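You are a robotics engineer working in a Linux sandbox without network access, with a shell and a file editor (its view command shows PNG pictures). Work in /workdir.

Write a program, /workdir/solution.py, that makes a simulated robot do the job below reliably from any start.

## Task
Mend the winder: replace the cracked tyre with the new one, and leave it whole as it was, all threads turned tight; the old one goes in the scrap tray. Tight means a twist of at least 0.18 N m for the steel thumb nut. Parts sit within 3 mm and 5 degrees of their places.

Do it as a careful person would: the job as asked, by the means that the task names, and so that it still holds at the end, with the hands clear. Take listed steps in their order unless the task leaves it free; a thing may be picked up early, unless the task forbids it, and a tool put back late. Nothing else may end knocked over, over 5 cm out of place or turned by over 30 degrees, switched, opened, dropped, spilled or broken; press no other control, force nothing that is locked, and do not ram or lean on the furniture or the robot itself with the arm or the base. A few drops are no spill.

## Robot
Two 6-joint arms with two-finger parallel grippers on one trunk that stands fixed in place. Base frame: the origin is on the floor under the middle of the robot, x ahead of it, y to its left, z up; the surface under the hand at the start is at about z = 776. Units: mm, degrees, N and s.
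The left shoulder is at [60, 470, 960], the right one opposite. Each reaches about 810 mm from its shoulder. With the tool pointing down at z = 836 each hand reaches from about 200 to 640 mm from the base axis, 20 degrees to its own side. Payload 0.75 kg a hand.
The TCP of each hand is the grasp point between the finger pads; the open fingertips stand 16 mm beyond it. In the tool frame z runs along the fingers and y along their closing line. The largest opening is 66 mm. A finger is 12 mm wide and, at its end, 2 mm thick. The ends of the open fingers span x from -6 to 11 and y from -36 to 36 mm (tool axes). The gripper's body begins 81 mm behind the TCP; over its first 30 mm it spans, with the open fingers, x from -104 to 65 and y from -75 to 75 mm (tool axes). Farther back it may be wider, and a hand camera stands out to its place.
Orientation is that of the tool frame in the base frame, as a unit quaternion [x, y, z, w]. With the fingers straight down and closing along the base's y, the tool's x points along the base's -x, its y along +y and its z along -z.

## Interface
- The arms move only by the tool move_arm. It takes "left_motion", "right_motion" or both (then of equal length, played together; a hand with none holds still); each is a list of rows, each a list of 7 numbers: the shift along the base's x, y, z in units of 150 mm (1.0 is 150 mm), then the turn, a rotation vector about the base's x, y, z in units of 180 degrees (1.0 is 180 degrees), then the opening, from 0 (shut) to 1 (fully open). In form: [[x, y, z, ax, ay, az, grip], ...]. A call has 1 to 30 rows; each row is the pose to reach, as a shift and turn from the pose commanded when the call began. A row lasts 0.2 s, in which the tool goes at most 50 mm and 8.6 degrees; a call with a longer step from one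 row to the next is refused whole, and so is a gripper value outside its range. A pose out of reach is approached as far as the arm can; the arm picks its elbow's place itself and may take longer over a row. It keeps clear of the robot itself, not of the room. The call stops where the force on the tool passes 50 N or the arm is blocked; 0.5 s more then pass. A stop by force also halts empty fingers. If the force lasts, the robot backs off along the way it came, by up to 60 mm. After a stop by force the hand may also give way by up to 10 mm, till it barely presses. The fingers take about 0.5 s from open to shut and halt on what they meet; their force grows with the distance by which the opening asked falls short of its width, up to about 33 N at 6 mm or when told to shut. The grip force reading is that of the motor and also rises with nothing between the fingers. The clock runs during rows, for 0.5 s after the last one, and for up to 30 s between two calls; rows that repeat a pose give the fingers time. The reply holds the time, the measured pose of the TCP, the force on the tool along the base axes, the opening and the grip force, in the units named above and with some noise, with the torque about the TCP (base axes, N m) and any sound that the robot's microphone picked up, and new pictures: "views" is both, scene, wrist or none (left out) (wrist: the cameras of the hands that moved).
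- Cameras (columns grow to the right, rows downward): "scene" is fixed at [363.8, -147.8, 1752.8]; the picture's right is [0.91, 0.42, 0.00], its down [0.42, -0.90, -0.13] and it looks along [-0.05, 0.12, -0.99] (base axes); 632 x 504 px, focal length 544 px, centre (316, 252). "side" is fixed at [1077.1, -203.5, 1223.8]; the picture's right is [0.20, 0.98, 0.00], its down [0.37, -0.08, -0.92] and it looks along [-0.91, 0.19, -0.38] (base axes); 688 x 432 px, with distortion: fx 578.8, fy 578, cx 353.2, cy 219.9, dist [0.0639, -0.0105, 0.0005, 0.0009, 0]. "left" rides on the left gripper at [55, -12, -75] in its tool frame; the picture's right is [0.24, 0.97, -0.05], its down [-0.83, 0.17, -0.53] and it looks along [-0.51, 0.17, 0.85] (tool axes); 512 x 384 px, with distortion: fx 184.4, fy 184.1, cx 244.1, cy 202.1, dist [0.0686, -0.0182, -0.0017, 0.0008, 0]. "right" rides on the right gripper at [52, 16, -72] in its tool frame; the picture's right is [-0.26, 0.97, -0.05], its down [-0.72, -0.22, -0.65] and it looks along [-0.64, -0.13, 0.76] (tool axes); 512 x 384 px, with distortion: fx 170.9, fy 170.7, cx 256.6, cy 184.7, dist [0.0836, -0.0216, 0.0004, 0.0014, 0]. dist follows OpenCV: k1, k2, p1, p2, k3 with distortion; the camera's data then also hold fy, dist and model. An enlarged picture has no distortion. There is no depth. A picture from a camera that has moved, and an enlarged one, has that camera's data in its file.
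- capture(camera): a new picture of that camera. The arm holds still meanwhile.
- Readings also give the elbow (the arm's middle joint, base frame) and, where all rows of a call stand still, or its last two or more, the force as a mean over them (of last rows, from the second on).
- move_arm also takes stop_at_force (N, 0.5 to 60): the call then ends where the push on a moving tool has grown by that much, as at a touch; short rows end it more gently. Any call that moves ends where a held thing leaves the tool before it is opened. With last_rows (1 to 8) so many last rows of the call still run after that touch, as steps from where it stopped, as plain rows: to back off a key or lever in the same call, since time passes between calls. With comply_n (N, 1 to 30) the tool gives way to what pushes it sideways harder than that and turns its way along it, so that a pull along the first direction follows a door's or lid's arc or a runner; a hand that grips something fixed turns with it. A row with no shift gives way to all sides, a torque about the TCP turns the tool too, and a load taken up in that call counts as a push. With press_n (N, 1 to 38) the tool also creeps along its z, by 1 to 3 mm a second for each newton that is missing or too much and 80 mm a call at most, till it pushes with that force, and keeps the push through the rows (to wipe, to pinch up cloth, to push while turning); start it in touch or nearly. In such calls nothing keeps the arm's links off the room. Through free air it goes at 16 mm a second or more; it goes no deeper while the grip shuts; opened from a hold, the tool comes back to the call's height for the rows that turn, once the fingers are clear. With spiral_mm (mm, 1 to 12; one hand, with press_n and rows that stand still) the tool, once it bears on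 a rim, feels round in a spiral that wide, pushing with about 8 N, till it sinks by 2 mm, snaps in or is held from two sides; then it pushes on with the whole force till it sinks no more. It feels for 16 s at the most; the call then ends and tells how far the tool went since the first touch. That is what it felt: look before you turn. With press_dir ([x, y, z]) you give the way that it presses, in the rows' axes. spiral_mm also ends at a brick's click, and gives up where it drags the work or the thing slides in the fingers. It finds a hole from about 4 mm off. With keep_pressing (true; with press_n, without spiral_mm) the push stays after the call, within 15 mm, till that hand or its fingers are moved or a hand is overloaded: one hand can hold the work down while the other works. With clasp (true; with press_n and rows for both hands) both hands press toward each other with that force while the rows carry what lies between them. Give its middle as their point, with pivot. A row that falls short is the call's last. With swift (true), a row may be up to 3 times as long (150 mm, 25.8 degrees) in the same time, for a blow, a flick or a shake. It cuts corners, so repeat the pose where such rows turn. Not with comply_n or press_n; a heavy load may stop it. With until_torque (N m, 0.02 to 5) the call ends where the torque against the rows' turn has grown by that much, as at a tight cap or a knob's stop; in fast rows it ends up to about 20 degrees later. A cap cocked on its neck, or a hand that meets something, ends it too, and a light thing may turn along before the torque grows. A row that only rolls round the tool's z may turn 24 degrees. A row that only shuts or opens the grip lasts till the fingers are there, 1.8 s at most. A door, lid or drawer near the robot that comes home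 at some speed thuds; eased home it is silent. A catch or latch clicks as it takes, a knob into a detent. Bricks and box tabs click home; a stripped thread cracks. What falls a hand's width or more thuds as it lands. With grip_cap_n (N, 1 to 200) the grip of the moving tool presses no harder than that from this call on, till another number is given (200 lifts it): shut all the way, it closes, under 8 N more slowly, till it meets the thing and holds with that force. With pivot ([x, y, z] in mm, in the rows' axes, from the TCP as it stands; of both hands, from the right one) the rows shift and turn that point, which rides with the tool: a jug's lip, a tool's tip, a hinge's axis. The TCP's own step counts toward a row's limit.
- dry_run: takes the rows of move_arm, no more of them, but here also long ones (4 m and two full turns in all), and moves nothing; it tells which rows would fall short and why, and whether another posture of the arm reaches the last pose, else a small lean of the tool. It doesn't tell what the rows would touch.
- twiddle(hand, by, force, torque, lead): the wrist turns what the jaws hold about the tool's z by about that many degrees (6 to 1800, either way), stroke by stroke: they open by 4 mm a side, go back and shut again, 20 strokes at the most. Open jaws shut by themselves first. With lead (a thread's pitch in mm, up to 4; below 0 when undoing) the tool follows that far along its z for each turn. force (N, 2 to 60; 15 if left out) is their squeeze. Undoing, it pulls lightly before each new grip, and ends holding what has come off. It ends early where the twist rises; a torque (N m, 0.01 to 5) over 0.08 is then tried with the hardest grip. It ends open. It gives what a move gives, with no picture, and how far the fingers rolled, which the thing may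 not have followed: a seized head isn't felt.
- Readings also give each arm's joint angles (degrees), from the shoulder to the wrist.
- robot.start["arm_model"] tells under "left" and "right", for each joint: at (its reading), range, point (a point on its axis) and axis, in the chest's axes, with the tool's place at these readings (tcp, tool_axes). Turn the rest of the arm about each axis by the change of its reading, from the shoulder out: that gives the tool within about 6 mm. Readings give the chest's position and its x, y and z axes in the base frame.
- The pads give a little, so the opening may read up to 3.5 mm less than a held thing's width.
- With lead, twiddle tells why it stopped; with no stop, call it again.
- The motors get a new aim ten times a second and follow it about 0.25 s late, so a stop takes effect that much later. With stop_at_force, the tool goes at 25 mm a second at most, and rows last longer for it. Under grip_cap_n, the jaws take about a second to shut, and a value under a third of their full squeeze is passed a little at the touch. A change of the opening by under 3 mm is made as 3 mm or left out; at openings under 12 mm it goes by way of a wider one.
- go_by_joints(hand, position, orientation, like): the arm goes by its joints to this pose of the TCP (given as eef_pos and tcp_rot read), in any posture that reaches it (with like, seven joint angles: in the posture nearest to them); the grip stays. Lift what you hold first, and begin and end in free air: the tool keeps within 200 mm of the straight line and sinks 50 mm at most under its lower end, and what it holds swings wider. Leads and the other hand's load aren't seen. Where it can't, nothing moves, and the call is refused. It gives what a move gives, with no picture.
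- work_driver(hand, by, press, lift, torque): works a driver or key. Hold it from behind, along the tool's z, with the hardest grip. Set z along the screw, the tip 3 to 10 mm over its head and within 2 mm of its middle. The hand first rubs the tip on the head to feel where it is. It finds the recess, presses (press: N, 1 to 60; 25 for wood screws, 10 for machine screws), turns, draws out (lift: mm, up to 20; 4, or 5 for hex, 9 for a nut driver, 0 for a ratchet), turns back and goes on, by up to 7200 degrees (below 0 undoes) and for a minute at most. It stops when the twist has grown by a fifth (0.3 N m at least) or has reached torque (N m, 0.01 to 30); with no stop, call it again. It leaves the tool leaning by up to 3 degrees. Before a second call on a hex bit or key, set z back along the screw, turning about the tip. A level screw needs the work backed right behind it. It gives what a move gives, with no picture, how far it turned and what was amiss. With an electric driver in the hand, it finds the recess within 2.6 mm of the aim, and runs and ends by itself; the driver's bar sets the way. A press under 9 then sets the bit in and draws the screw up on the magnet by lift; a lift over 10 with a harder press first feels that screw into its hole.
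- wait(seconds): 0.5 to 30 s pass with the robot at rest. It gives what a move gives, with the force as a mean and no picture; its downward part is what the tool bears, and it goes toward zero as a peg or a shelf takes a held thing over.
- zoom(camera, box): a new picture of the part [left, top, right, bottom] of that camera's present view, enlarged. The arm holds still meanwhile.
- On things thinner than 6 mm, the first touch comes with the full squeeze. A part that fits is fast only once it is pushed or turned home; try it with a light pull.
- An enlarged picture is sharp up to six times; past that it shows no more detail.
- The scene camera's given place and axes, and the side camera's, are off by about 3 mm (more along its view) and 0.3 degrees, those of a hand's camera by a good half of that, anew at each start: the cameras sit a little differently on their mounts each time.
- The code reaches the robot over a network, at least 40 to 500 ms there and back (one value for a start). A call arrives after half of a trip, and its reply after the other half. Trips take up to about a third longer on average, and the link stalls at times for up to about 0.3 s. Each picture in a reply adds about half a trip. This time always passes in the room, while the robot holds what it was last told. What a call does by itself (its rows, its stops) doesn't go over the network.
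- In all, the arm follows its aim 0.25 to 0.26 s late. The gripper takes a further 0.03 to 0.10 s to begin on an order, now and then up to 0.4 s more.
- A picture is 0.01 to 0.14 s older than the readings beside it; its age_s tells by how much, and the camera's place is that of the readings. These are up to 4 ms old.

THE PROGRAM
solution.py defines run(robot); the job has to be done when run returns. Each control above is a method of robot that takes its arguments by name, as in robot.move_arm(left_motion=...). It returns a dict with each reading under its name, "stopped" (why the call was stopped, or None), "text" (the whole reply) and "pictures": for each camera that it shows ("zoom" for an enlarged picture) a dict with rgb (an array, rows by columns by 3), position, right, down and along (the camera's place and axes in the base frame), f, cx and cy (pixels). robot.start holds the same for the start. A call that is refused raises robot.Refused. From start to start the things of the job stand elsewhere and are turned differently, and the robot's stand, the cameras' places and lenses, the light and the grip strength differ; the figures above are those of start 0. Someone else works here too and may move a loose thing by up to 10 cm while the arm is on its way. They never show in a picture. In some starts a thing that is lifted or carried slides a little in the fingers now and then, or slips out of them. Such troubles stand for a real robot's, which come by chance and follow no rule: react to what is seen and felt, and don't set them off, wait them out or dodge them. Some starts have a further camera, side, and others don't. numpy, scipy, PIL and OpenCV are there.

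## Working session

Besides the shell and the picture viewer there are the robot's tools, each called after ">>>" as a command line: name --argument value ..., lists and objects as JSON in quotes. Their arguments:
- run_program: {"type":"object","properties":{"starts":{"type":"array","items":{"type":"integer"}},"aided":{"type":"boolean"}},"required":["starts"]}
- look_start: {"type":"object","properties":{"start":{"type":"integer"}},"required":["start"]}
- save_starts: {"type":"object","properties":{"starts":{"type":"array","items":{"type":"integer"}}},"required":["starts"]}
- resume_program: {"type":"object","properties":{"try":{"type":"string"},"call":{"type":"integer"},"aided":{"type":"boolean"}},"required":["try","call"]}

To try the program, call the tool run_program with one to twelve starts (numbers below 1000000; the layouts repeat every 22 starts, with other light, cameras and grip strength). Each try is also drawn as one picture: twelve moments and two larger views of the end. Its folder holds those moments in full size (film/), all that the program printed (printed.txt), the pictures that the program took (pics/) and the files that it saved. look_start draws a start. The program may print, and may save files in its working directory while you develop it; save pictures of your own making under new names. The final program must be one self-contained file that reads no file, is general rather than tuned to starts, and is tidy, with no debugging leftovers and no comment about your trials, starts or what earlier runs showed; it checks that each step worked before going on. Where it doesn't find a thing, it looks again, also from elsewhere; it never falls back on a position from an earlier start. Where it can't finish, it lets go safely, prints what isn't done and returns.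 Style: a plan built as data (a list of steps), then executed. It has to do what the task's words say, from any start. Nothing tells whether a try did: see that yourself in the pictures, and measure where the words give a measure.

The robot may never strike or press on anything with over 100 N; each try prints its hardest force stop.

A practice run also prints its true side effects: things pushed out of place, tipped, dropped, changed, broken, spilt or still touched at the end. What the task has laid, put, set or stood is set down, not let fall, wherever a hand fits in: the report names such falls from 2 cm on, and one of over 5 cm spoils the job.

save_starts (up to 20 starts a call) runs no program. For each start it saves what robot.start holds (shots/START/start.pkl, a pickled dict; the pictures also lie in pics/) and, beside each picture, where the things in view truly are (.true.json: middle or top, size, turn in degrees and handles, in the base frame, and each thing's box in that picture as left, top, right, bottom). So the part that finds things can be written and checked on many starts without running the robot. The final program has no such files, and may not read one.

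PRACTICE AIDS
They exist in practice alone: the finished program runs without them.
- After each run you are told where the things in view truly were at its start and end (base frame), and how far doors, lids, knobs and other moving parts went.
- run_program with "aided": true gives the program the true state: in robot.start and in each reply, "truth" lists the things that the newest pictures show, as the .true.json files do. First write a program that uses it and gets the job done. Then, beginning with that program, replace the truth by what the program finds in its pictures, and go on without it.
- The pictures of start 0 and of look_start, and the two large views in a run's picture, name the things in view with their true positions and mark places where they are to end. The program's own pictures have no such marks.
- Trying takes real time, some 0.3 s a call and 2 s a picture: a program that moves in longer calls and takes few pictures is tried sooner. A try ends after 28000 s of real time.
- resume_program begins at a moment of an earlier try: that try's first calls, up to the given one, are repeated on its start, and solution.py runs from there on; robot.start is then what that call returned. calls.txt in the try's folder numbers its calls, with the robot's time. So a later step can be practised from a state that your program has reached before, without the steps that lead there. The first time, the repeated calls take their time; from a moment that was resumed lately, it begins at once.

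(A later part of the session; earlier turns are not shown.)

```bash
cd /workdir && cat src/35_arm.py && cat build.sh && cat dev/x_slip.py
```

```text
class Arm:
    """One arm. Its public poses are true poses: the readings with their measured error taken out."""
    ROW_UNITS = np.array([150, 150, 150, 180, 180, 180.0])
    STIFFNESS = np.array([1.25, 3.0, 3.5, 0.3, 0.6, 0.2])   # N m for each degree that a command leads
    SHOULDER = 1

    def __init__(self, robot, side):
        self.robot, self.side = robot, side
        self.chain = Chain(robot.start, side)
        self.reply = robot.start
        self.aim = self.read                # the pose last commanded
        self.aim_known = False
        self.opening = WIDE_OPEN
        self.bias = np.zeros(6)             # how far the friction bands lie off the usual ones
        self.error = np.zeros(6)
        self.idle_twists = [0.04]
        self.load, self.hold = None, None   # the part in the fingers, and the tool's pose in its frame
        self.parked = self.calibrated = False
        self.lens = robot.start["pictures"][side]
        axes = np.array([self.lens[name] for name in ("right", "down", "along")]).T
        self.mount = inv(self.read) @ pose(self.lens["position"], axes)

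    # Readings

    def reading(self, name):
        return np.array(self.reply[f"{self.side}_{name}"], float)

    @property
    def read(self):
        return pose(self.reading("eef_pos"), Rotation.from_quat(self.reading("tcp_rot")).as_matrix())

    @property
    def joints(self):
        q = self.reading("joint angles")[Chain.JOINTS]
        return q + self.chain.small_step(q, difference(self.read, self.chain.forward(q)[0]), 1.5, 0.7)

    @property
    def width(self):
        return float(self.reading("grip_width"))

    def twist(self, sense=1):
        """The torque against a clockwise roll, or the other way, beyond the wrist's own friction."""
        return -sense * self.reading("torque") @ self.read[:3, 2] - np.mean(self.idle_twists)

    @property
    def tool(self):
        return displaced(self.read, self.error_at(self.read))

    @property
    def load_pose(self):
        return self.tool @ inv(self.hold)

    def bearing(self, point):
        return heading(point[:2] - self.chain.shoulder[:2])

    def radius(self, point):
        return norm(point[..., :2] - self.chain.shoulder[:2], axis=-1)

    def error_at(self, T):
        """The readings' error swings round with the arm's first joint."""
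        return (self.error.reshape(2, 3) @ turn(UP, self.bearing(T[:3, 3])).T).ravel()

    def learn(self, true_pose):
        swung = turn(UP, self.bearing(true_pose[:3, 3]))
        self.error = (difference(true_pose, self.read).reshape(2, 3) @ swung).ravel()

    def over(self, place, hold, roll=0.0):
        """The tool's pose with this hold on an upright part; at roll 0 its camera is on the shoulder's side."""
        point = place[:3, 3]
        return pose(point, turn(UP, self.bearing(point) + roll + 90 - heading(hold[:, 1]))) @ hold

    # Camera

    def look(self, point=None, radius=None):
        """The hand camera's view; given a point and a radius there, enlarged on that."""
        return self.mounted(photograph(self.robot, self.side, self.mounted(self.lens), point, radius))

    def mounted(self, picture):
        place = dict(zip(("right", "down", "along", "position"), (self.tool @ self.mount)[:3].T))
        return View({**picture, **place}, [(finger, self.tool) for finger in finger_shape(self.width)])

    def calibrate_camera(self):
        """Correct the camera's place on the hand by where it sees the fingertips."""
        shifts = []
        for opening in (62, 36):
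            self.set_grip(opening)
            view = self.look(apply(self.tool, (3, 0, 8)), 15 + opening / 2)
            view.screens = []
            tips = fit(view, fingertip_shape(self.width), self.tool, (2, 2, 2.5, 0, 0, 0, 0), search=5, tries=1)
            if tips.support > SURE:
                shifts.append(apply(inv(self.tool), tips.pose[:3, 3]))
        if shifts:
            self.mount = pose(-np.mean(shifts, axis=0)) @ self.mount

    # Commands

    def band(self, q):
        """The least and the greatest lead of the command over the joints that their friction bears."""
        reach = self.radius(apply(self.chain.forward(q)[0], (0, 0, -150)))
        return self.bias + [[-0.15, -0.0054 * reach - 0.05, -0.62, -0.14, -0.07, -0.22],
                            [0.15, -0.0017 * reach + 0.61, -0.18, 0.14, 0.17, 0.22]]

    def lead_for(self, before, after, lead):
        """The command's lead that takes the joints from before to after, through their friction."""
        low, high = self.band(after)
        return np.select([after - before > 0.04, after - before < -0.04], [high, low], lead)

    def note_bias(self, moved):
        q = self.joints
        off = self.chain.inverse(self.aim, q) - q - self.lead_for(q - moved, q, 0)
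        self.bias += (np.abs(moved) > [0.15, 0.5, 0.15, 0.15, 0.15, 0.15]) * np.clip(off / 2, -0.3, 0.3)

    def take_reply(self, reply, aim):
        self.reply, self.aim, self.parked = reply, aim, False
        if reply["stopped"] or "out of reach" in reply["text"]:
            self.aim, self.aim_known = self.read, False
        if self.load and self.width < self.load.radius:
            part, self.load = self.load, None
            part.pose = part.level = None
            self.set_grip(part.radius)
            raise Setback(f"the {part.name} slipped out of the fingers")

    def motion(self, changes):
        """The rows for these changes of the present aim."""
        rows = [[*map(float, change / self.ROW_UNITS), self.opening / WIDE_OPEN] for change in changes]
        return {f"{self.side}_motion": rows}

    def clears_trunk(self, T):
        with_margin = difference(pose((-8, 0, -5)) @ T, self.aim)
        return "body" not in self.robot.dry_run(**self.motion([with_margin]))["text"]

    def send(self, changes, **options):
        self.take_reply(self.robot.move_arm(**self.motion(changes), **options), displaced(self.aim, changes[-1]))

    def play(self, aims, **options):
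        aims = in_short_steps(self.aim, aims)
        for first in range(0, len(aims), 16):
            self.send([difference(aim, self.aim) for aim in aims[first:first + 16]], **options)
            self.check_arrival()

    def check_arrival(self):
        if self.reply["stopped"]:
            raise Setback(f"the {self.side} arm was {self.reply['stopped']}")

    def jump(self, command):
        """In free air, command these joint angles outright. The robot's aim is then known exactly."""
        aim = self.chain.forward(command)[0]
        try:
            reply = self.robot.go_by_joints(
                hand=self.side, position=aim[:3, 3].tolist(), like=np.insert(command, 2, 0).tolist(),
                orientation=Rotation.from_matrix(aim[:3, :3]).as_quat().tolist())
        except self.robot.Refused:
            self.play([aim])
        else:
            self.aim_known = True
            self.take_reply(reply, aim)
            self.check_arrival()

    def anchor(self):
        if not self.aim_known:
            self.jump(self.joints + self.band(self.joints).mean(0))

        self.opening = float(np.clip(opening, 0, WIDE_OPEN))
        self.play([self.aim] * 2)

    # Moves in free air

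    def travel(self, *goals, step=25.0):
        """Go along straight lines through the goals, with the wrist rolling the way that its range allows."""
        self.anchor()
        self.bias = np.zeros(6)
        here, q = self.read, self.joints
        before, lead, aims = q, self.band(q).mean(0), []
        for goal in goals:
            goal = self.chain.within_reach(displaced(goal, -self.error_at(goal)))
            roll = self.chain.roll_sense * (wrap(self.chain.inverse(goal, q)[5]) - q[5])
            way = difference(goal @ pose(R=turn(UP, -roll)), here)
            count = int(max(norm(way[:3]) / step, (norm(way[3:]) + abs(roll)) / 7.5)) + 1
            for share in np.arange(1, count + 1) / count:
                before, q = q, self.chain.inverse(displaced(here, way * share) @ pose(R=turn(UP, roll * share)), q)
                lead = self.lead_for(before, q, lead)
                aims.append(self.chain.forward(q + lead)[0])
            here = goal
        self.play(aims)

    def nudge(self, change):
        """A small move. The stiff shoulder joint rests if the others can do it."""
        q = self.joints
        move = self.chain.small_step(q, change, 0.5, [0.01, 100, 0.01, 0.01, 0.01, 0.01])
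        if norm(self.chain.forward(q)[1] @ move - change) > 0.9 or norm(change[:3]) > 20:
            move = self.chain.inverse(displaced(self.read, change), q) - q
        self.jump(q + move + self.lead_for(q, q + move, self.band(q).mean(0)))
        moved = self.joints - q
        self.note_bias(moved)
        self.bias += ((np.abs(move) > 0.04) & (np.abs(moved) < 0.3 * np.abs(move))) * np.clip(move / 2, -0.3, 0.3)

    def settle(self, goal, across=0.7, height=1.2):
        """Nudge the fingertips to within these distances of the goal, as far as friction allows."""
        goal, tips = self.chain.within_reach(displaced(goal, -self.error_at(goal))), pose((0, 0, FINGERTIP))
        for slack in np.linspace(1, 2, 10):
            miss = difference(goal @ tips, self.read @ tips) / slack
            if norm(miss[:2]) < across and abs(miss[2]) < height and norm(miss[3:]) < 1.2:
                break
            self.nudge(difference(goal, self.read))

    def roll_to(self, roll):
        """Roll the free wrist, and note what torque that takes."""
        self.anchor()
        way = -roll - self.chain.roll_sense * self.joints[5]
        self.roll(way)
        if abs(way) > 30:
            self.idle_twists.append(-np.sign(way) * self.reading("torque") @ self.read[:3, 2])

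    # Moves in touch

    def roll(self, degrees, step=22.0, **options):
        """Turn about the wrist's axis, clockwise from above if positive. Returns how far it went."""
        start, count = self.joints[5], int(abs(degrees) / step) + 1
        self.send([np.r_[0, 0, 0, self.aim[:3, 2] * degrees * (i + 1) / count] for i in range(count)], **options)
        return self.chain.roll_sense * (self.joints[5] - start)

    def wring(self, degrees):
        """Turn about the middle of the pads, where the grip is firmest."""
        count, middle = int(abs(degrees) / 5) + 1, pose((PAD_MIDDLE, 0, 0))
        self.play([self.aim @ middle @ pose(R=turn(UP, degrees * (i + 1) / count)) @ inv(middle)
                   for i in range(count)])

    def creep(self, goal, force, steer=5.0):
        """Feel straight down or up to the goal, steering over the first stretch.

        Ends early where the way is barred with that force. Returns the height still to go.
        """
        start, tips = self.tool[2, 3], pose((0, 0, FINGERTIP))
        sense = np.sign(goal[2, 3] - start)
        limit = force + (FRICTION_UP if sense > 0 else FRICTION_DOWN)
        for _ in range(int(abs(goal[2, 3] - start) / 2) + 14):
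            q, height = self.joints, self.tool[2, 3]
            miss = difference(goal @ tips, self.tool @ tips)
            if sense * miss[2] < 0.5:
                break
            change = np.r_[0.6 * miss[:2] * (abs(height - start) < steer), 2.2 * sense, 0, 0, 0]
            command = self.chain.inverse(self.aim, q)
            low, high = (q + self.band(q))[:, self.SHOULDER]
            edge = (-np.inf, low + 0.25) if sense > 0 else (high - 0.25, np.inf)
            command[self.SHOULDER] = np.clip(command[self.SHOULDER], *edge)
            self.play([self.chain.forward(command + self.chain.small_step(q, change, 1.0, 0.3))[0]])
            barred = -sense * self.reading("ft_force")[2] - limit
            if barred > 8 or barred > 0 and abs(self.tool[2, 3] - height) < 1.0:
                break
        return sense * (goal[2, 3] - self.tool[2, 3])

    def bear(self, force):
        """Bear down with this force, and push no other way."""
        q = self.joints
        levers = np.degrees(self.chain.forward(q)[1][2]) / 1000
        lead = self.lead_for(q, q - levers * (force > 0), self.band(q).mean(0)) - force * levers / self.STIFFNESS
        way = difference(self.chain.forward(q + lead)[0], self.aim)
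        self.play([displaced(self.aim, way * share) for share in (0.5, 0.8, 1.0)])


def in_short_steps(start, aims):
    """The same poses, with more between them where a step is too long for one row."""
    steps = []
    for aim in aims:
        way = difference(aim, start)
        count = int(max(norm(way[:3]) / 48, norm(way[3:]) / 8.3)) + 1
        steps += [displaced(start, way * (i + 1) / count) for i in range(count)]
        start = aim
    return steps


def photograph(robot, camera, view, point, radius):
    """A new picture from a camera; given a point, enlarged on that radius round it."""
    if point is None:
        return robot.capture(camera=camera)["pictures"][camera]
    half = np.clip(radius * view.pixels_per_mm(point), view.size[1] / 12, view.size[1] / 2.4)
    half = half * view.size / view.size[1]
    middle = np.clip(view.project(point), half, view.size - half)
    box = [int(v) for v in (*(middle - half), *(middle + half))]
    return robot.zoom(camera=camera, box=box)["pictures"]["zoom"]
#!/bin/bash
# build.sh [final] | [STOP_AT] [resume-run step]
cd /workdir
if [ "$1" = final ]; then cat src/*.py > solution.py; else
{ cat src/*.py; echo "STOP_AT=${1:-99}"; if [ -n "$2" ]; then echo "RESUME=('$2',$3)"; grep "^== $3 " runs/$2/trace.txt >&2; else echo "RESUME=None"; fi; cat dev/rec.py $EXTRA; } > solution.py; fi
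python3 -c "exec(open('solution.py').read())"
_send=Arm.send;_SL={};_RNG=[]
def _slipsend(self,changes,**o):
    if not _RNG:_RNG.append(np.random.default_rng(int(abs(sum(self.robot.start['left_eef_pos']))*10)+SEED))
    rng=_RNG[0]
    if self.load and _sys._getframe(2).f_code.co_name=='travel' and _SL.get(self.load.name,0)<SLIPS.get(self.load.name.split()[0],0) and M.level_of(self.load_pose)>50:
        hit=np.nonzero(rng.random(len(changes))<P_ROW)[0]
        if len(hit):
            r=hit[0];_SL[self.load.name]=_SL.get(self.load.name,0)+1
            ch=list(changes[:r+3])+[changes[-1]]*max(r+3-len(changes),0)
            rows=[[*map(float,c/self.ROW_UNITS),0 if i<r else (2*self.load.radius+8)/66] for i,c in enumerate(ch)]
            self.robot.move_arm(**{self.side+'_motion':rows})
            reply=dict(self.robot.move_arm(**{self.side+'_motion':[[0]*7]*4}));reply['stopped']='injected'
            t=_tr(self.load.name)
            _log('      INJECT',REC.n,self.load.name,t,t and apply(inv(M.winder),t[0][1]))
            return self.take_reply(reply,self.aim)
    return _send(self,changes,**o)
Arm.send=_slipsend
SEED,SLIPS,P_ROW=0,dict(thumb=2,clamp=1,cracked=1,new=2),0.12
```

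```bash
cd /workdir && cat src/00_head.py src/40_bench.py
```

```text
"""Mend the bobbin winder: swap its cracked tyre for the new one and tighten the thumb nut again.

Things are found by fitting their outlines to pictures. The winder doubles as the hands' spirit
level: each sight of it corrects the tilt and height that an arm's motors report.
Units are mm, degrees, N and N m; poses are 4 x 4 matrices in the base frame.
"""
import itertools
from collections import namedtuple
from functools import lru_cache, partial

import cv2
import numpy as np
from numpy.linalg import inv, norm
from scipy import ndimage
from scipy.spatial import ConvexHull
from scipy.spatial.transform import Rotation

UP = np.array([0.0, 0.0, 1.0])
LEFT = np.array([0.0, 1.0, 0.0])
DOWN = np.diag([-1.0, 1.0, -1.0])

# Pictures
OPPONENT = np.array([[1 / 3, 1, 1], [1 / 3, 0, -1], [1 / 3, -1, 0]], np.float32)
ANY, BLUE, RED, BLACK = (0, 0, 0), (0, 1, 0), (0, 0, -1), (1, 0, 0)
EDGE_SLOPE = 0.012
NARROW = (5, 4, 3, 2, 2, 1.5)
WIDE = (14, 11, 9, 7) + NARROW
SURE = 0.55                 # share of an outline that must lie on edges

# Hand
FINGERTIP = 16.0
PAD_MIDDLE = 3.5            # the pads' middle lies this far off the wrist's axis
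ON_AXIS = 1.0               # the least offset at which they still hold a part
WIDE_OPEN = 66.0
LEANS = range(-36, 45, 4)   # at these the hand's body stays clear of the table
ROLLS = range(-160, 161, 8)
TRUNK_CLEAR = 320.0         # from this x on, a leaning hand stays clear of the robot's trunk
DETOUR = 150.0              # awkwardness at which a part is rather laid by and taken anew
HOPELESS = 1600.0
FRICTION_DOWN = 6.0         # what the joints' friction adds to the force reading
FRICTION_UP = 9.0

# Work
TABLE_GUESS = 776.0
ALOFT = 104.0               # height of the TCP over the table at which a load clears the winder
TRAY_HALF = np.array([65.0, 56.0])
SPOOL = (-82.4, 21.1)
HUB_TOP = 46.0
STUD_TOP = 64.8
PITCH = 0.8
TIGHT = 0.18

Fit = namedtuple("Fit", "pose support weakest length")


class Setback(Exception):
    """A step went wrong in a way that another attempt may put right."""


# ---------------------------------------------------------------- knowing where things are

class Bench:
    """The winder, the tray and the parts, as the cameras last showed them."""

    def __init__(self, robot):
        self.robot = robot
        self.arms = [Arm(robot, side) for side in ("left", "right")]
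        self.main = None                    # the arm that is nearer to the spindle
        self.fixed = {name: View(picture) for name, picture in robot.start["pictures"].items()
                      if name in ("scene", "side")}
        self.parts = {part.name: part for part in parts_list()}
        self.nut = self.parts["thumb nut"]
        self.body = winder_body() + spindle_shape()
        self.table, self.size, self.eye_height = TABLE_GUESS, 1.0, None
        self.winder = self.tray = None
        self.lost = True                    # the winder has to be looked for
        self.bare = None                    # rows of x, y and the room round that place

    def on_spindle(self, level):
        return raised(self.winder, level * self.size)

    def place_of(self, part):
        return part.pose if part.level is None else self.on_spindle(part.level)

    def level_of(self, T):
        return (T[2, 3] - self.table) / self.size

    def off_spindle(self, T):
        return norm((T - self.winder)[:2, 3])

    def stack(self):
        return [part for part in self.parts.values() if part.level is not None]

    def winder_shape(self):
        return self.body + [part.cover(part.level) for part in self.stack()]

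    def match(self, view, solids, T, freedom, search, tries=2):
        found = fit(view, solids, sized(T, self.size), (*freedom, 0), search, tries)
        return found._replace(pose=sized(found.pose, 1 / self.size))

    # Getting about

    def aloft(self, T, height=ALOFT):
        return raised(T, self.table + height - T[2, 3])

    def rise(self, arm):
        if arm.tool[2, 3] < self.table + ALOFT - 8:
            arm.travel(self.aloft(arm.tool), step=8)

    def park(self, *arms):
        for arm in arms or self.arms:
            if not arm.parked:
                self.rise(arm)
                arm.travel(arm.over(pose(arm.chain.shoulder * (1, 1.1, 1) + (240, 0, 40)), pose(R=DOWN)))
                arm.parked = True

    def go_above(self, arm, T, height=ALOFT):
        self.park(*(other for other in self.arms if other is not arm))
        self.rise(arm)
        arm.travel(self.aloft(T, height))

    def look(self, camera, point=None, radius=None):
        return View(photograph(self.robot, camera, self.fixed[camera], point, radius))

    def look_past_load(self, arm, margin=5.0):
        view = arm.look()
        if arm.load:
            view.screens.append((arm.load.cover(margin=margin), sized(arm.load_pose, self.size)))
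        return view

    def outlooks(self):
        """Ways of looking over the table: the fixed cameras, then the free hands from several places."""
        self.park()
        for camera in sorted(self.fixed):
            yield partial(self.look, camera)
        for arm in self.arms:
            for x, y in () if arm.load else ((420, 90), (460, 280), (330, 330)):
                place = pose((x, np.copysign(y, arm.chain.shoulder[1]), 0))
                self.go_above(arm, arm.over(place, pose(R=DOWN)), 190)
                yield arm.look

    # The winder

    def find_winder(self):
        for look in self.outlooks():
            guesses = [raised(guess, -16) for guess in Chart(look(), self.table + 16).winder_guesses()]
            view = look((guesses[0] + guesses[1])[:3, 3] / 2 + 20 * UP, 125)
            found = max((fit(view, self.winder_shape(), sized(guess, self.size), (8, 8, 0, 0.5, 0.5, 6, 4), 10)
                         for guess in guesses), key=lambda f: f.support)
            if found.support > SURE:
                if not any(arm.calibrated for arm in self.arms):
                    self.size, self.eye_height = norm(found.pose[:3, 0]), view.eye[2] - self.table
                self.winder = pose((*found.pose[:2, 3], self.table), turn(UP, heading(found.pose[:, 0])))
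                self.main = min(self.arms, key=lambda arm: arm.radius(self.winder[:3, 3]))
                self.lost = False
                return
        raise Setback("the winder is not to be seen")

    def sight(self, arm, search=0.0):
        """Fit the winder in the hand's view. That gives its place, and the tool's true tilt and height."""
        view, freedom = self.look_past_load(arm, 0), (20, 20, 20, 8, 8, 8)
        fits = [self.match(view, self.winder_shape(), self.winder, freedom, search or 6, 3 if search else 1)]
        if fits[0].support < SURE + 0.1:
            guesses = [raised(guess, -16) for guess in Chart(view, self.table + 16).winder_guesses()]
            fits += [self.match(view, self.winder_shape(), guess, freedom, 30, 3) for guess in [fits[0].pose] + guesses]
        found = max(fits, key=lambda f: f.support)
        if found.support < SURE or angle(found.pose[:3, 2], UP) > 12:
            self.lost = True
            raise Setback("the winder is not where it was")
        tool, relative = arm.tool, inv(arm.tool) @ found.pose
        tool = pose(tool[:3, 3], swing(found.pose[:3, 2], UP) @ tool[:3, :3])
        arm.learn(raised(tool, self.table - (tool @ relative)[2, 3]))
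        self.winder = arm.tool @ relative

    def visit(self, arm, hold, roll):
        """Go over the spindle, wherever it has got to."""
        for _ in range(3):
            expected = self.winder
            self.go_above(arm, arm.over(expected, hold, roll))
            self.sight(arm, search=15)
            if self.off_spindle(expected) < 15:
                return
        raise Setback("the winder doesn't stay put")

    def calibrate(self, arm):
        """Before an arm's first job: set its camera by the fingertips and its readings by the winder."""
        if arm.calibrated:
            return
        self.go_above(arm, arm.over(self.winder, pose(R=DOWN)), ALOFT + 36)
        arm.calibrate_camera()
        self.sight(arm, search=30)
        if not any(other.calibrated for other in self.arms):
            self.size *= 1 + arm.error[2] / self.eye_height
            self.table -= arm.error[2]
            self.winder[2, 3], arm.error[2] = self.table, 0.0
        if arm is self.main:
            self.find_wrist_axis(arm)
        arm.calibrated = True

    def find_wrist_axis(self, arm):
        """Shift the camera's place until the stud seems to stand still while the wrist rolls."""
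        arm.travel(self.aloft(arm.over(self.winder, pose(R=DOWN))), step=8)
        rows, seen = [], []
        for roll in (120, 0, -120):
            arm.roll_to(roll)
            self.sight(arm, search=10)
            rows.append(np.hstack([np.eye(2), -arm.tool[:2, :2]]))
            seen.append(self.winder[:2, 3])
        x, y = np.linalg.lstsq(np.vstack(rows), np.concatenate(seen), rcond=None)[0][2:]
        ray = (0, 0, self.level_of(arm.tool) - STUD_TOP) - arm.mount[:3, 3]
        arm.mount = pose((x, y, ray[2] * (ray[:2] @ (x, y)) / (ray[:2] @ ray[:2]))) @ arm.mount

    # The tray and free places

    def spot_tray(self, view):
        found = Chart(view, self.table + 16).tray()
        self.tray = None if found is None else raised(found, -12)
        return found is not None

    def find_tray(self):
        if not any(self.spot_tray(look()) for look in self.outlooks()):
            raise Setback("the scrap tray is not to be seen")

    def find_bare_places(self):
        """Chart the bare places on the table that the main arm reaches with ease."""
        for look in self.outlooks():
            chart = Chart(look(), self.table)
            room = chart.room(self.winder[:3, 3])
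            usable = (room > 32) & (np.abs(self.main.radius(chart.points) - 430) < 150)
            if usable.sum() > 200:
                self.bare = np.c_[chart.points[usable, :2], room[usable]]
                return
        raise Setback("there is no bare place on the table")

    def free_place(self, arm):
        """The best place for this arm to lay a part on: roomy, near the winder and within reach."""
        if self.bare is None:
            self.find_bare_places()
        points, room = self.bare[:, :2], self.bare[:, 2]
        for part in self.parts.values():
            if part.pose is not None:
                room = np.minimum(room, norm(points - part.pose[:2, 3], axis=1) - part.radius)
        strain = sum(np.maximum(user.radius(points) - 535, 0) for user in (arm, self.main))
        strain += np.maximum(TRUNK_CLEAR - points[:, 0], 0)
        appeal = np.minimum(room, 55) - 0.12 * norm(points - self.winder[:2, 3], axis=1) - 0.3 * strain
        best = np.argmax(appeal - 1000 * (room < 30))
        if room[best] < 30:
            self.bare = None
            raise Setback("there is no free place on the table")
        return pose((*points[best], self.table))

    # The parts

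    def at_rest(self, eye, point, part, R):
        """The pose of a part that is turned so and seen towards this point: on the winder or on the table."""
        plate, motor = self.body[:2]
        top = max([37.5] + [other.level + other.height for other in self.stack()])
        floors = [(top, -18, 18)] + [(block.high[2], block.low[:2], block.high[:2]) for block in (motor, plate)]
        for level, low, high in floors + [(3, -np.inf, np.inf)]:
            z = self.table + (level + part.rise(R)) * self.size
            middle = eye + (point - eye) * (eye[2] - z) / (eye[2] - point[2])
            local = apply(inv(sized(self.winder, self.size)), middle)[:2]
            if np.all((low < local) & (local < high)):
                return part.centred(middle, R)

    def recognise(self, view, part, guess, search):
        """The part's fit in this view, whichever way it lies near the guess, or None. Lying flat is likelier."""
        def odds(found):
            return merit(found) * (1.15 if abs(found.pose[2, 2]) > 0.996 else 1)

        guesses = [guess] + [part.centred(apply(guess, part.middle), R) for R in part.ways_to_lie()]
        freedom = (10, 10, 10, 12, 12, 0)
        fits = sorted((self.match(view, part.shape, T, freedom, search, 1) for T in guesses), key=odds)
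        best = max(fits + [self.match(view, part.shape, found.pose, freedom, 5) for found in fits[-4:]], key=odds)
        if part.reversible and best.pose[2, 2] < 0:
            best = best._replace(pose=part.centred(apply(best.pose, part.middle), best.pose[:3, :3] @ DOWN))
        return best if best.weakest > SURE / 2 and best.weakest + best.support / 2 > SURE else None

    def is_double(self, view, part, T):
        """Whether this view shows another round thing of the part's size at this pose."""
        point = apply(T, part.middle)
        rounds = [(other.radius, apply(self.place_of(other), other.middle)) for other in self.parts.values()
                  if self.place_of(other) is not None]
        rounds += [(drum.radius, apply(sized(self.winder, self.size), (*drum.at, drum.top)))
                   for drum in self.body if isinstance(drum, Drum) and (drum.at.any() or not self.stack())]
        return any(norm(view.project(point) - view.project(middle)) < 0.7 * radius * view.pixels_per_mm(middle)
                   for radius, middle in rounds if abs(radius - part.radius) < 2)

    def seek(self, look, part):
        """Look for a part in all that one camera shows."""
        view, height, radius = look(), self.table + part.height, part.radius * self.size
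        chart = Chart(view, height)
        points = chart.rounds(radius, part.tint, 3)
        for earlier in self.fixed.values():
            if norm(earlier.eye - view.eye) < 1:
                points += chart.news(Chart(earlier, height), radius, part.tint, 8)
        fits = []
        for point in points:
            guess = self.at_rest(view.eye, point, part, np.eye(3))
            if self.is_double(view, part, guess) or any(found.weakest > SURE - 0.1 for found in fits):
                continue
            found = self.recognise(look(apply(guess, part.middle), 55), part, guess, 15)
            if found and not self.is_double(view, part, found.pose):
                fits.append(found)
        if fits:
            best = max(fits, key=merit).pose
            part.pose = self.at_rest(view.eye, apply(best, part.middle), part, best[:3, :3])
        return bool(fits)

    def find(self, part):
        part.pose = None
        if not any(self.seek(look, part) for look in self.outlooks()):
            raise Setback(f"the {part.name} is not to be seen")

    def locate(self, arm, part, search):
        """Measure a part's pose with the hand that hovers over it."""
        expected = apply(self.place_of(part), part.middle)
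        at_spindle = self.off_spindle(pose(expected)) < 40
        if at_spindle:
            self.sight(arm, search)
        if part.level is None:
            view = arm.look(expected, part.radius + 15 + search)
            view.screens += [(solid, sized(self.winder, self.size)) for solid in self.winder_shape() if at_spindle]
            found = self.recognise(view, part, part.pose, search)
            sound = found and self.level_of(found.pose @ pose(part.middle)) > part.rise(found.pose) - 8
            part.pose = found.pose if sound else None
        place = self.place_of(part)
        if place is None or norm((apply(place, part.middle) - expected)[:2]) > search + 8:
            raise Setback(f"the {part.name} is not where it was")

    def gauge(self, arm, part, play):
        """The fit of the topmost part on the spindle, which has this much play there."""
        guess = self.place_of(part)
        stud = can(3, 0, max(STUD_TOP - part.level, 1))
        view = arm.look(apply(guess, part.middle), part.radius + 18)
        return self.match(view, part.shape + [stud], guess, (play, play, 5, 3 * play, 3 * play, 0), 4, 1)

    def inspect_load(self, arm):
        """Measure how the part sits in the fingers now. Returns its pose."""
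        part, guess = arm.load, arm.load_pose
        guess = guess @ pose(R=turn(UP, heading(arm.hold[:, 1]) - 90))
        view = arm.look(apply(guess, part.middle), part.radius + 18)
        found = self.match(view, part.shape, guess, (4, 1, 4, 2, 6, 0), 6)
        if found.support > SURE - 0.1:
            arm.hold = inv(found.pose) @ arm.tool
        return arm.load_pose

    def load_level(self, arm):
        self.sight(arm)
        return self.level_of(self.inspect_load(arm))
```

```bash
cd /workdir && cat src/10_geom.py src/20_fit.py src/25_shapes.py
```

```text
# ---------------------------------------------------------------- poses

def turn(axis, degrees):
    return cv2.Rodrigues(np.asarray(axis, float) * np.radians(degrees))[0]


def rotvec(R):
    """The rotation vector of a matrix, in degrees."""
    return Rotation.from_matrix(R).as_rotvec(degrees=True)


def pose(position=(0, 0, 0), R=None):
    T = np.eye(4)
    T[:3, 3] = position
    if R is not None:
        T[:3, :3] = R
    return T


def apply(T, points):
    return np.asarray(points, float) @ T[:3, :3].T + T[:3, 3]


def unit(v):
    v = np.asarray(v, float)
    return v / np.maximum(norm(v, axis=-1, keepdims=True), 1e-9)


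def wrap(degrees):
    return (degrees + 180.0) % 360.0 - 180.0


def heading(v):
    return np.degrees(np.arctan2(v[1], v[0]))


def cross(a, b):
    return np.array([a[1] * b[2] - a[2] * b[1], a[2] * b[0] - a[0] * b[2], a[0] * b[1] - a[1] * b[0]])


def swing(a, b):
    """The shortest rotation that takes direction a to direction b."""
    return turn(unit(cross(a, b)), angle(a, b))


def angle(a, b):
    return np.degrees(np.arctan2(norm(cross(a, b)), np.dot(a, b)))


def difference(goal, now):
    """The shift and turn from one pose to another."""
    return np.r_[goal[:3, 3] - now[:3, 3], rotvec(goal[:3, :3] @ now[:3, :3].T)]


def displaced(T, change):
    return pose(T[:3, 3] + change[:3], turn(change[3:], 1) @ T[:3, :3])


def raised(T, height):
    return pose(height * UP) @ T


def sized(T, factor):
    return T @ np.diag([factor, factor, factor, 1.0])


# ---------------------------------------------------------------- pictures and outline fitting

class View:
    """A picture with its camera, and the bodies (solid, pose) that screen part of it."""

    def __init__(self, picture, screens=()):
        self.rgb = np.asarray(picture["rgb"])
        self.size = np.array(self.rgb.shape[1::-1])
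        self.eye = np.array(picture["position"], float)
        axes = np.array([picture["right"], picture["down"], picture["along"]], float).T
        self.R = Rotation.from_matrix(axes).as_matrix()
        self.f = np.array([picture["f"], picture.get("fy", picture["f"])], float)
        self.centre = np.array([picture["cx"], picture["cy"]], float) - 0.5
        self.dist = np.array(picture.get("dist", np.zeros(5)), float)
        self.screens = list(screens)
        self.smooth = cv2.GaussianBlur(self.rgb.astype(np.float32), (0, 0), 0.8)

    def project(self, points):
        c = (np.asarray(points, float) - self.eye) @ self.R
        depth = np.maximum(c[..., 2], 1e-3)
        x, y = c[..., 0] / depth, c[..., 1] / depth
        k1, k2, p1, p2, k3 = self.dist
        r2 = np.minimum(x * x + y * y, 3.0)
        gain = 1 + r2 * (k1 + r2 * (k2 + r2 * k3))
        bend = 2 * np.clip(p1 * y + p2 * x, -0.1, 0.1)
        uv = np.stack([x * (gain + bend) + p2 * r2, y * (gain + bend) + p1 * r2], -1)
        return uv * self.f + self.centre

    def inside(self, uv, margin=3):
        return np.all((uv > margin) & (uv < self.size - 1 - margin), axis=-1)

    def shows(self, points):
        shown = self.inside(self.project(points))
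        for solid, where in self.screens:
            shown[shown] = ~solid.hides(apply(inv(where), points[shown]), apply(inv(where), self.eye))
        return shown

    def pixels_per_mm(self, point):
        return self.f[0] / max((point - self.eye) @ self.R[:, 2], 1.0)

    def sample(self, uv):
        uv = np.clip(uv, -1e4, 1e4).astype(np.float32)
        return cv2.remap(self.smooth, uv[..., 0], uv[..., 1], cv2.INTER_LINEAR,
                         borderMode=cv2.BORDER_REPLICATE)


def log_colour(rgb):
    """Brightness, warmth and redness on a log scale, where light and colour cast only add a constant."""
    return np.log(np.asarray(rgb, np.float32) + 20) @ OPPONENT


class Solid:
    """A convex body, perhaps with a bore.

    Its edges are rows of point, tangent and two face normals. Its contrast, where known, is
    the change of log colour on leaving it across its outline.
    """
    bore = 0.0
    rounding = 0.0
    creases = False
    contrast = ANY

    def flanks(self, eye):
        return np.zeros((0, 3)), np.zeros((0, 3))

    def outline(self, eye):
        """Points and tangents of the edges that show from the eye."""
        point, tangent, a, b = np.moveaxis(self.edges, 1, 0)
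        sight = unit(eye - point)
        facing_a, facing_b = (a * sight).sum(1) > 0, (b * sight).sum(1) > 0
        rim = facing_a != facing_b
        out = unit(np.cross(tangent, sight))
        flip = np.where((out * (a + b)).sum(1) < 0, -1.0, 1.0)[:, None]
        out, tangent = out * flip, tangent * flip
        point = point + self.rounding * (np.where(rim[:, None], out, unit(a + b)) - a - b)
        keep = rim | (facing_a & facing_b & self.creases)
        flank, along = self.flanks(eye)
        return np.vstack([point[keep], flank]), np.vstack([tangent[keep], along])

    def hides(self, points, eye):
        way = eye - points
        room = self.offsets - 0.15 - 0.45 * self.rounding - points @ self.normals.T
        rate = way @ self.normals.T
        at = room / np.where(np.abs(rate) < 1e-9, 1e-9, rate)
        enter = np.where(rate <= -1e-9, at, 0).max(1).clip(0)
        leave = np.where(rate > -1e-9, at, 1).min(1).clip(max=1)
        hit = enter < leave
        if self.bore:
            ends = [norm((points + t[:, None] * way)[:, :2] - self.at, axis=1) for t in (enter, leave)]
            hit &= np.maximum(*ends) > self.bore + 0.15 + 0.45 * self.rounding
        return hit


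class Drum(Solid):
    """An upright cylinder or ring."""
    RIDGES = (-1, 1)        # its upright lines, as shares of the half of its side that shows

    def __init__(self, radius, foot, top, at=(0, 0), bore=0.0, rounding=0.0, creases=False, contrast=ANY):
        self.radius, self.foot, self.top, self.at = radius, foot, top, np.array(at, float)
        self.bore, self.rounding, self.creases, self.contrast = bore, rounding, creases, contrast
        edges = []
        for r, side in [(radius, 1)] + [(bore, -1)] * (bore > 0):
            out = circle(int(12 + 3 * r))
            for z, face in ((top, UP), (foot, -UP)):
                edges.append(np.stack([out * r + [*at, z], np.cross(UP, out), out * side, out * 0 + face], 1))
        self.edges = np.vstack(edges)
        out = circle(40)
        self.normals = np.vstack([out, UP, -UP])
        self.offsets = np.r_[radius + out[:, :2] @ self.at, top, -foot]

    def flanks(self, eye):
        towards = eye[:2] - self.at
        if norm(towards) < 1.2 * self.radius:
            return super().flanks(eye)
        spread = np.degrees(np.arccos(self.radius / norm(towards)))
        heights = np.arange(self.foot + self.rounding + 1, self.top - self.rounding, 2.5)
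        points = [turn(UP, heading(towards) + s * spread)[:, 0] * self.radius + [*self.at, z]
                  for s in self.RIDGES for z in heights]
        return np.reshape(points, (-1, 3)), np.outer(np.repeat(np.sign(self.RIDGES), len(heights)), UP)


class Knurl(Drum):
    RIDGES = np.linspace(-1, 1, 14)


class Block(Solid):
    def __init__(self, low, high, rounding=0.0, pitch=3.0, contrast=ANY):
        self.rounding, self.contrast = rounding, contrast
        self.low, self.high = np.array(low, float), np.array(high, float)
        axes, edges = np.eye(3), []
        for i, s, t in itertools.product(range(3), (-1, 1), (-1, 1)):
            j, k = (i + 1) % 3, (i + 2) % 3
            for along in np.arange(low[i] + rounding + 1, high[i] - rounding - 0.5, pitch):
                point = np.where(s * axes[j] + t * axes[k] > 0, self.high, self.low)
                point[i] = along
                edges.append([point, axes[i], s * axes[j], t * axes[k]])
        self.edges = np.array(edges)
        self.normals = np.vstack([axes, -axes])
        self.offsets = np.r_[self.high, -self.low]


class Hull(Solid):
    """A body without an outline: it only hides things or stands in their way."""
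    edges = np.zeros((0, 4, 3))

    def __init__(self, corners):
        planes = ConvexHull(corners).equations
        self.normals, self.offsets = planes[:, :3], -planes[:, 3]

    def distance(self, points):
        return (points @ self.normals.T - self.offsets).max(1).min()


class Taper(Hull):
    """The body between two polygons, of which the first is its free end."""

    def __init__(self, end, root, contrast):
        end, root = np.array(end, float), np.array(root, float)
        super().__init__(np.vstack([end, root]))
        self.contrast = contrast
        sides = unit(np.cross(np.roll(root, -1, 0) - root, root - end))
        sides *= np.sign(((root - root.mean(0)) * sides).sum(1))[:, None]
        cap = unit(end.mean(0) - root.mean(0))
        lines = [(end[i], root[i], sides[i - 1], sides[i]) for i in range(len(end))]
        lines += [(end[i - 1], end[i], sides[i - 1], cap) for i in range(len(end))]
        self.edges = np.array([[p + d * unit(q - p), unit(q - p), a, b]
                               for p, q, a, b in lines for d in np.arange(0.8, norm(q - p) - 0.5, 0.8)])


def circle(count):
    a = np.arange(count) * 2 * np.pi / count
    return np.stack([np.cos(a), np.sin(a), 0 * a], 1)


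def visible_outline(view, solids, T):
    """The outline points of a body at pose T that the view shows: points, tangents, solid numbers."""
    eye = apply(inv(T), view.eye)
    parts = [solid.outline(eye) for solid in solids]
    points, tangents = (np.vstack([part[i] for part in parts]) for i in (0, 1))
    owner = np.concatenate([np.full(len(part[0]), i) for i, part in enumerate(parts)])
    keep = view.shows(apply(T, points))
    for solid in solids:
        keep &= ~solid.hides(points, eye)
    return points[keep], tangents[keep], owner[keep]


def in_picture(view, T, points, tangents):
    """Pixels of outline points, the outline's outward normals there, and how much of it each stands for."""
    uv = view.project(apply(T, points))
    along = unit(view.project(apply(T, points + 0.2 * tangents)) - uv)
    sight = unit(apply(inv(T), view.eye) - points)
    return uv, along[:, ::-1] * [-1, 1], norm(np.cross(tangents, sight), axis=1)


def edge_offsets(view, uv, normals, contrasts, reach):
    """For each outline pixel the way along its normal to the likeliest edge, and that edge's weight."""
    steps = np.arange(-int(2 * reach) - 3, int(2 * reach) + 4)
    line = uv[:, None] + steps[None, :, None] * normals[:, None]
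    beside = (normals[:, ::-1] * [1, -1])[:, None]
    left, middle, right = (view.sample(line + k * beside) for k in (-1.2, 0, 1.2))
    profile = (left + middle + right) / 3
    level = ndimage.maximum_filter1d(profile, 9, axis=1) + ndimage.minimum_filter1d(profile, 9, axis=1) + 40
    change = (profile[:, 2:] - profile[:, :-2]) / level[:, 1:-1] @ OPPONENT
    slope = np.where(contrasts.any(1)[:, None], np.einsum("psk,pk->ps", change, contrasts).clip(0),
                     norm(change, axis=2))
    before, here, after = slope[:, :-2], slope[:, 1:-1], slope[:, 2:]
    steps = steps[2:-2]
    askew = 1.5 * norm((right - left) / level @ OPPONENT, axis=2)[:, 2:-2]
    weight = here ** 2 / (here ** 2 + askew ** 2 + EDGE_SLOPE ** 2) * ((here >= before) & (here > after))
    best = np.argmax(weight * here ** 0.3 * np.exp(-0.5 * (steps / reach) ** 2), axis=1)
    pick = np.arange(len(uv)), best
    bulge = np.maximum(2 * here[pick] - before[pick] - after[pick], 1e-6)
    return steps[best] + np.clip((after[pick] - before[pick]) / (2 * bulge), -0.5, 0.5), weight[pick]


def edge_directions(colour, faint):
    """Cosine and sine of twice the slope's direction, fading out where the slope is faint."""
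    gx, gy = (cv2.Sobel(colour, cv2.CV_32F, *order, scale=1 / 8) for order in ((1, 0), (0, 1)))
    xx, xy, yy = (gx * gx).sum(2), (gx * gy).sum(2), (gy * gy).sum(2)
    return np.dstack([xx - yy, 2 * xy]) / (xx + yy + faint ** 2)[..., None]


def likely_shifts(view, solids, T, radius, count):
    """Poses, shifted across the view by up to the radius, where the outline lies best on edges."""
    points, tangents, _ = visible_outline(view, solids, T)
    if len(points) < 12:
        return [T]
    every = max(1, len(points) // 300)
    uv, normals, lengths = in_picture(view, T, points[::every], tangents[::every])
    scale = view.pixels_per_mm(apply(T, points.mean(0)))
    step = max(1.0, radius * scale / 22)
    colour = cv2.GaussianBlur(log_colour(view.smooth), (0, 0), 0.4 * step)
    fields = cv2.GaussianBlur(edge_directions(colour, 1.6 * EDGE_SLOPE), (0, 0), 0.7 * step + 0.5)
    span = np.arange(-radius * scale, radius * scale + 0.1, step)
    shifts = np.stack(np.meshgrid(span, span), -1)
    spots = (uv[:, None] + shifts.reshape(1, -1, 2)).astype(np.float32)
    found = cv2.remap(fields, spots[..., 0], spots[..., 1], cv2.INTER_LINEAR)
    wanted = np.stack([normals[:, 0] ** 2 - normals[:, 1] ** 2, 2 * normals[:, 0] * normals[:, 1]], 1)
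    score = np.einsum("psk,pk->s", found, wanted * lengths[:, None]).reshape(shifts.shape[:2])
    peaks = score == ndimage.maximum_filter(score, 5)
    best = shifts[peaks][np.argsort(-score[peaks])[:count]]
    return [pose(view.R[:, :2] @ shift / scale) @ T for shift in best]


def refine(view, solids, T, freedom, reaches):
    """Move a body's pose until its outline lies on the picture's edges.

    freedom holds the spreads that the pose is allowed: three shifts in mm along the body's
    axes, three turns in degrees about them, and its size in percent. The fit's support is the
    share of the outline that has found edges; weakest is the same for its worst side.
    """
    freedom, moved = np.maximum(freedom, 1e-4), np.zeros(7)
    contrasts = np.array([solid.contrast for solid in solids], float)

    def changed(d):
        return T @ pose(d[:3], turn(d[3:6], 1) * (1 + d[6] / 100))

    for reach in reaches:
        points, tangents, owner = visible_outline(view, solids, T)
        if len(points) < 12:
            return Fit(T, 0.0, 0.0, 0)
        uv, normals, lengths = in_picture(view, T, points, tangents)
        offset, weight = edge_offsets(view, uv, normals, contrasts[owner], reach)
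        J = np.stack([((view.project(apply(changed(0.01 * e), points)) - uv) * normals).sum(1) / 0.01
                      for e in np.eye(7)], 1)
        d = np.zeros(7)
        for spread in (1.0, 0.6, 0.4, 0.4):
            w = lengths * weight / (1 + ((offset - J @ d) / (spread * reach)) ** 2) ** 2 / reach ** 2
            d = np.linalg.solve((J.T * w) @ J + np.diag(freedom ** -2.0),
                                (J.T * w) @ offset - moved / freedom ** 2)
        T, moved = changed(d), moved + d
    good = weight * np.exp(-0.5 * ((offset - J @ d) / 1.2) ** 2)
    sides = (normals @ circle(12)[:, :2].T > 0.7) * lengths[:, None]
    return Fit(T, good @ lengths / lengths.sum(), np.min((good @ sides + 0.2) / (sides.sum(0) + 1)), lengths.sum())


def fit(view, solids, T, freedom, search=0.0, tries=3):
    """The best fit of a body to a view, from a guess that may be off by the search radius."""
    fits = [refine(view, solids, T, freedom, NARROW)]
    if search:
        fits += [refine(view, solids, guess, freedom, reaches)
                 for guess in likely_shifts(view, solids, T, search, tries) for reaches in (NARROW, WIDE)]
    return max(fits, key=lambda f: f.support)


def merit(found):
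    """How much of the picture a fit explains, beyond what chance would."""
    return (found.support + found.weakest - 0.45) * found.length


# ---------------------------------------------------------------- shapes
# Nominal sizes in mm; the common size factor is measured. The winder's frame stands on the table
# under the spindle, with x towards the motor. A part's frame is in the middle of its underside.

def winder_body():
    return [Block((-102.4, -47.8, 0), (79.4, 47.8, 16.4), rounding=3.6, contrast=BLUE),
            Block((22.8, -30.8, 5), (74.6, 30.8, 33), rounding=8, pitch=6),
            Block((53.6, -9.45, 33), (64.9, 9.45, 34.7), rounding=0.3, pitch=1.5, contrast=RED),
            Drum(3.85, 33, 45.7, (27.85, 0), creases=True),
            Drum(13.4, 51.1, 54.6, SPOOL),
            Drum(12.2, 19.9, 51.1, SPOOL, creases=True),
            Drum(13.4, 16.4, 19.9, SPOOL),
            Drum(7.6, 30.7, 31.7, (-78.6, -27))]


def spindle_shape():
    return [Drum(18.1, 33.4, 37.5, rounding=0.3), Drum(13.75, 34, 46, rounding=1.3),
            Drum(2.55, 40, 64.8, rounding=1.8)]


def tyre_shape(contrast):
    return [Drum(23.05, 0.1, 10.5, bore=14.3, rounding=1.9, contrast=contrast)]


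def disc_shape():
    return [Drum(18, 0, 8.7, bore=3.5, rounding=0.6, creases=True)]


def nut_shape():
    return [Knurl(12.5, 3.85, 13.45, rounding=1.4), Drum(11.5, 3.85, 13.45, creases=True),
            Drum(3.2, 13.35, 13.45), Drum(7.2, 0, 5, bore=4.2, creases=True)]


def can(radius, foot, top):
    return Hull(np.vstack([circle(20) * radius + z * UP for z in (foot, top)]))


def finger_shape(opening):
    sections = [(18, 6, 4), (-30, 17, 23), (-60, 22, 32), (-85, 22, 32)]
    return [Hull([(x * half, side * (opening / 2 + y), z)
                  for z, half, thickness in sections for x in (-1, 1) for y in (-2, thickness)])
            for side in (-1, 1)]


def fingertip_shape(opening):
    def section(side, back, front, inner, outer, z):
        return [(x, side * (opening / 2 + y), z)
                for x, y in ((back, inner), (front, inner), (front, outer), (back, outer))]
    return [Taper(section(side, -1.3, 8.55, 0.1, 1.9, FINGERTIP), section(side, -10.2, 14.0, 2.45, 12.7, -10), BLACK)
            for side in (-1, 1)]


def hand_shape(shut, opening):
    """The room that the hand takes up while its fingers go from one width to another."""
    sections = [(FINGERTIP, -1.5, 8.7, 2), (-10, -10.5, 14, 13), (-50, -20, 22, 32), (-81, -22, 22, 32)]
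    fingers = [Hull([(x, side * y, z) for z, back, front, thickness in sections
                     for x in (back, front) for y in (shut / 2, opening / 2 + thickness)]) for side in (-1, 1)]
    body = Hull(list(itertools.product((-110, 65), (-75, 75), (-81, -200))))
    camera = Hull(list(itertools.product((35, 75), (-35, 35), (-58, -90))))
    return fingers + [body, camera]


class Part:
    """A loose part, and what is known of where it is. It is gripped by the first drum of its shape."""

    def __init__(self, name, shape, tint, seat, entry, mounted=True):
        rim = shape[0]
        self.name, self.shape, self.tint = name, shape, np.array(tint)
        self.radius, self.height, self.thickness = rim.radius, rim.top, rim.top - rim.foot
        self.middle = UP * (rim.top + rim.foot) / 2
        self.reversible = len(shape) == 1
        self.seat, self.entry = seat, entry     # its underside's level when home, and where it meets its guide
        self.level = seat if mounted else None  # its present level on the spindle
        self.pose = None                        # where it lies when it is off the spindle

    def cover(self, level=0.0, margin=0.0):
        return can(self.radius + 1 + margin, level - margin, level + self.height + 0.5 + margin)

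    def rise(self, R):
        """How high its middle is over its lowest point when it is turned so."""
        return max(drum.radius * norm(R[:2, 2]) + (self.middle[2] - z) * R[2, 2]
                   for drum in self.shape for z in (drum.foot, drum.top))

    def centred(self, point, R):
        return pose(point, R) @ pose(-self.middle)

    def ways_to_lie(self):
        tilts = (0, 30, 60, 90) if self.reversible else (0, 35, 65, 90, 115, 145, 180)
        return [turn(axis, tilt) for tilt in tilts for axis in circle(int(1 + 11 * np.sin(np.radians(tilt))))]


def parts_list():
    return [Part("thumb nut", nut_shape(), (-0.15, -0.05, 0.0), 56.1, STUD_TOP),
            Part("clamp disc", disc_shape(), (-0.45, 0.85, 0.25), 47.9, STUD_TOP),
            Part("cracked tyre", tyre_shape(ANY), (-0.5, 0.5, 0.22), 37.3, HUB_TOP),
            Part("new tyre", tyre_shape(BLACK), (-1.0, 0.0, 0.03), 37.3, HUB_TOP, mounted=False)]
```

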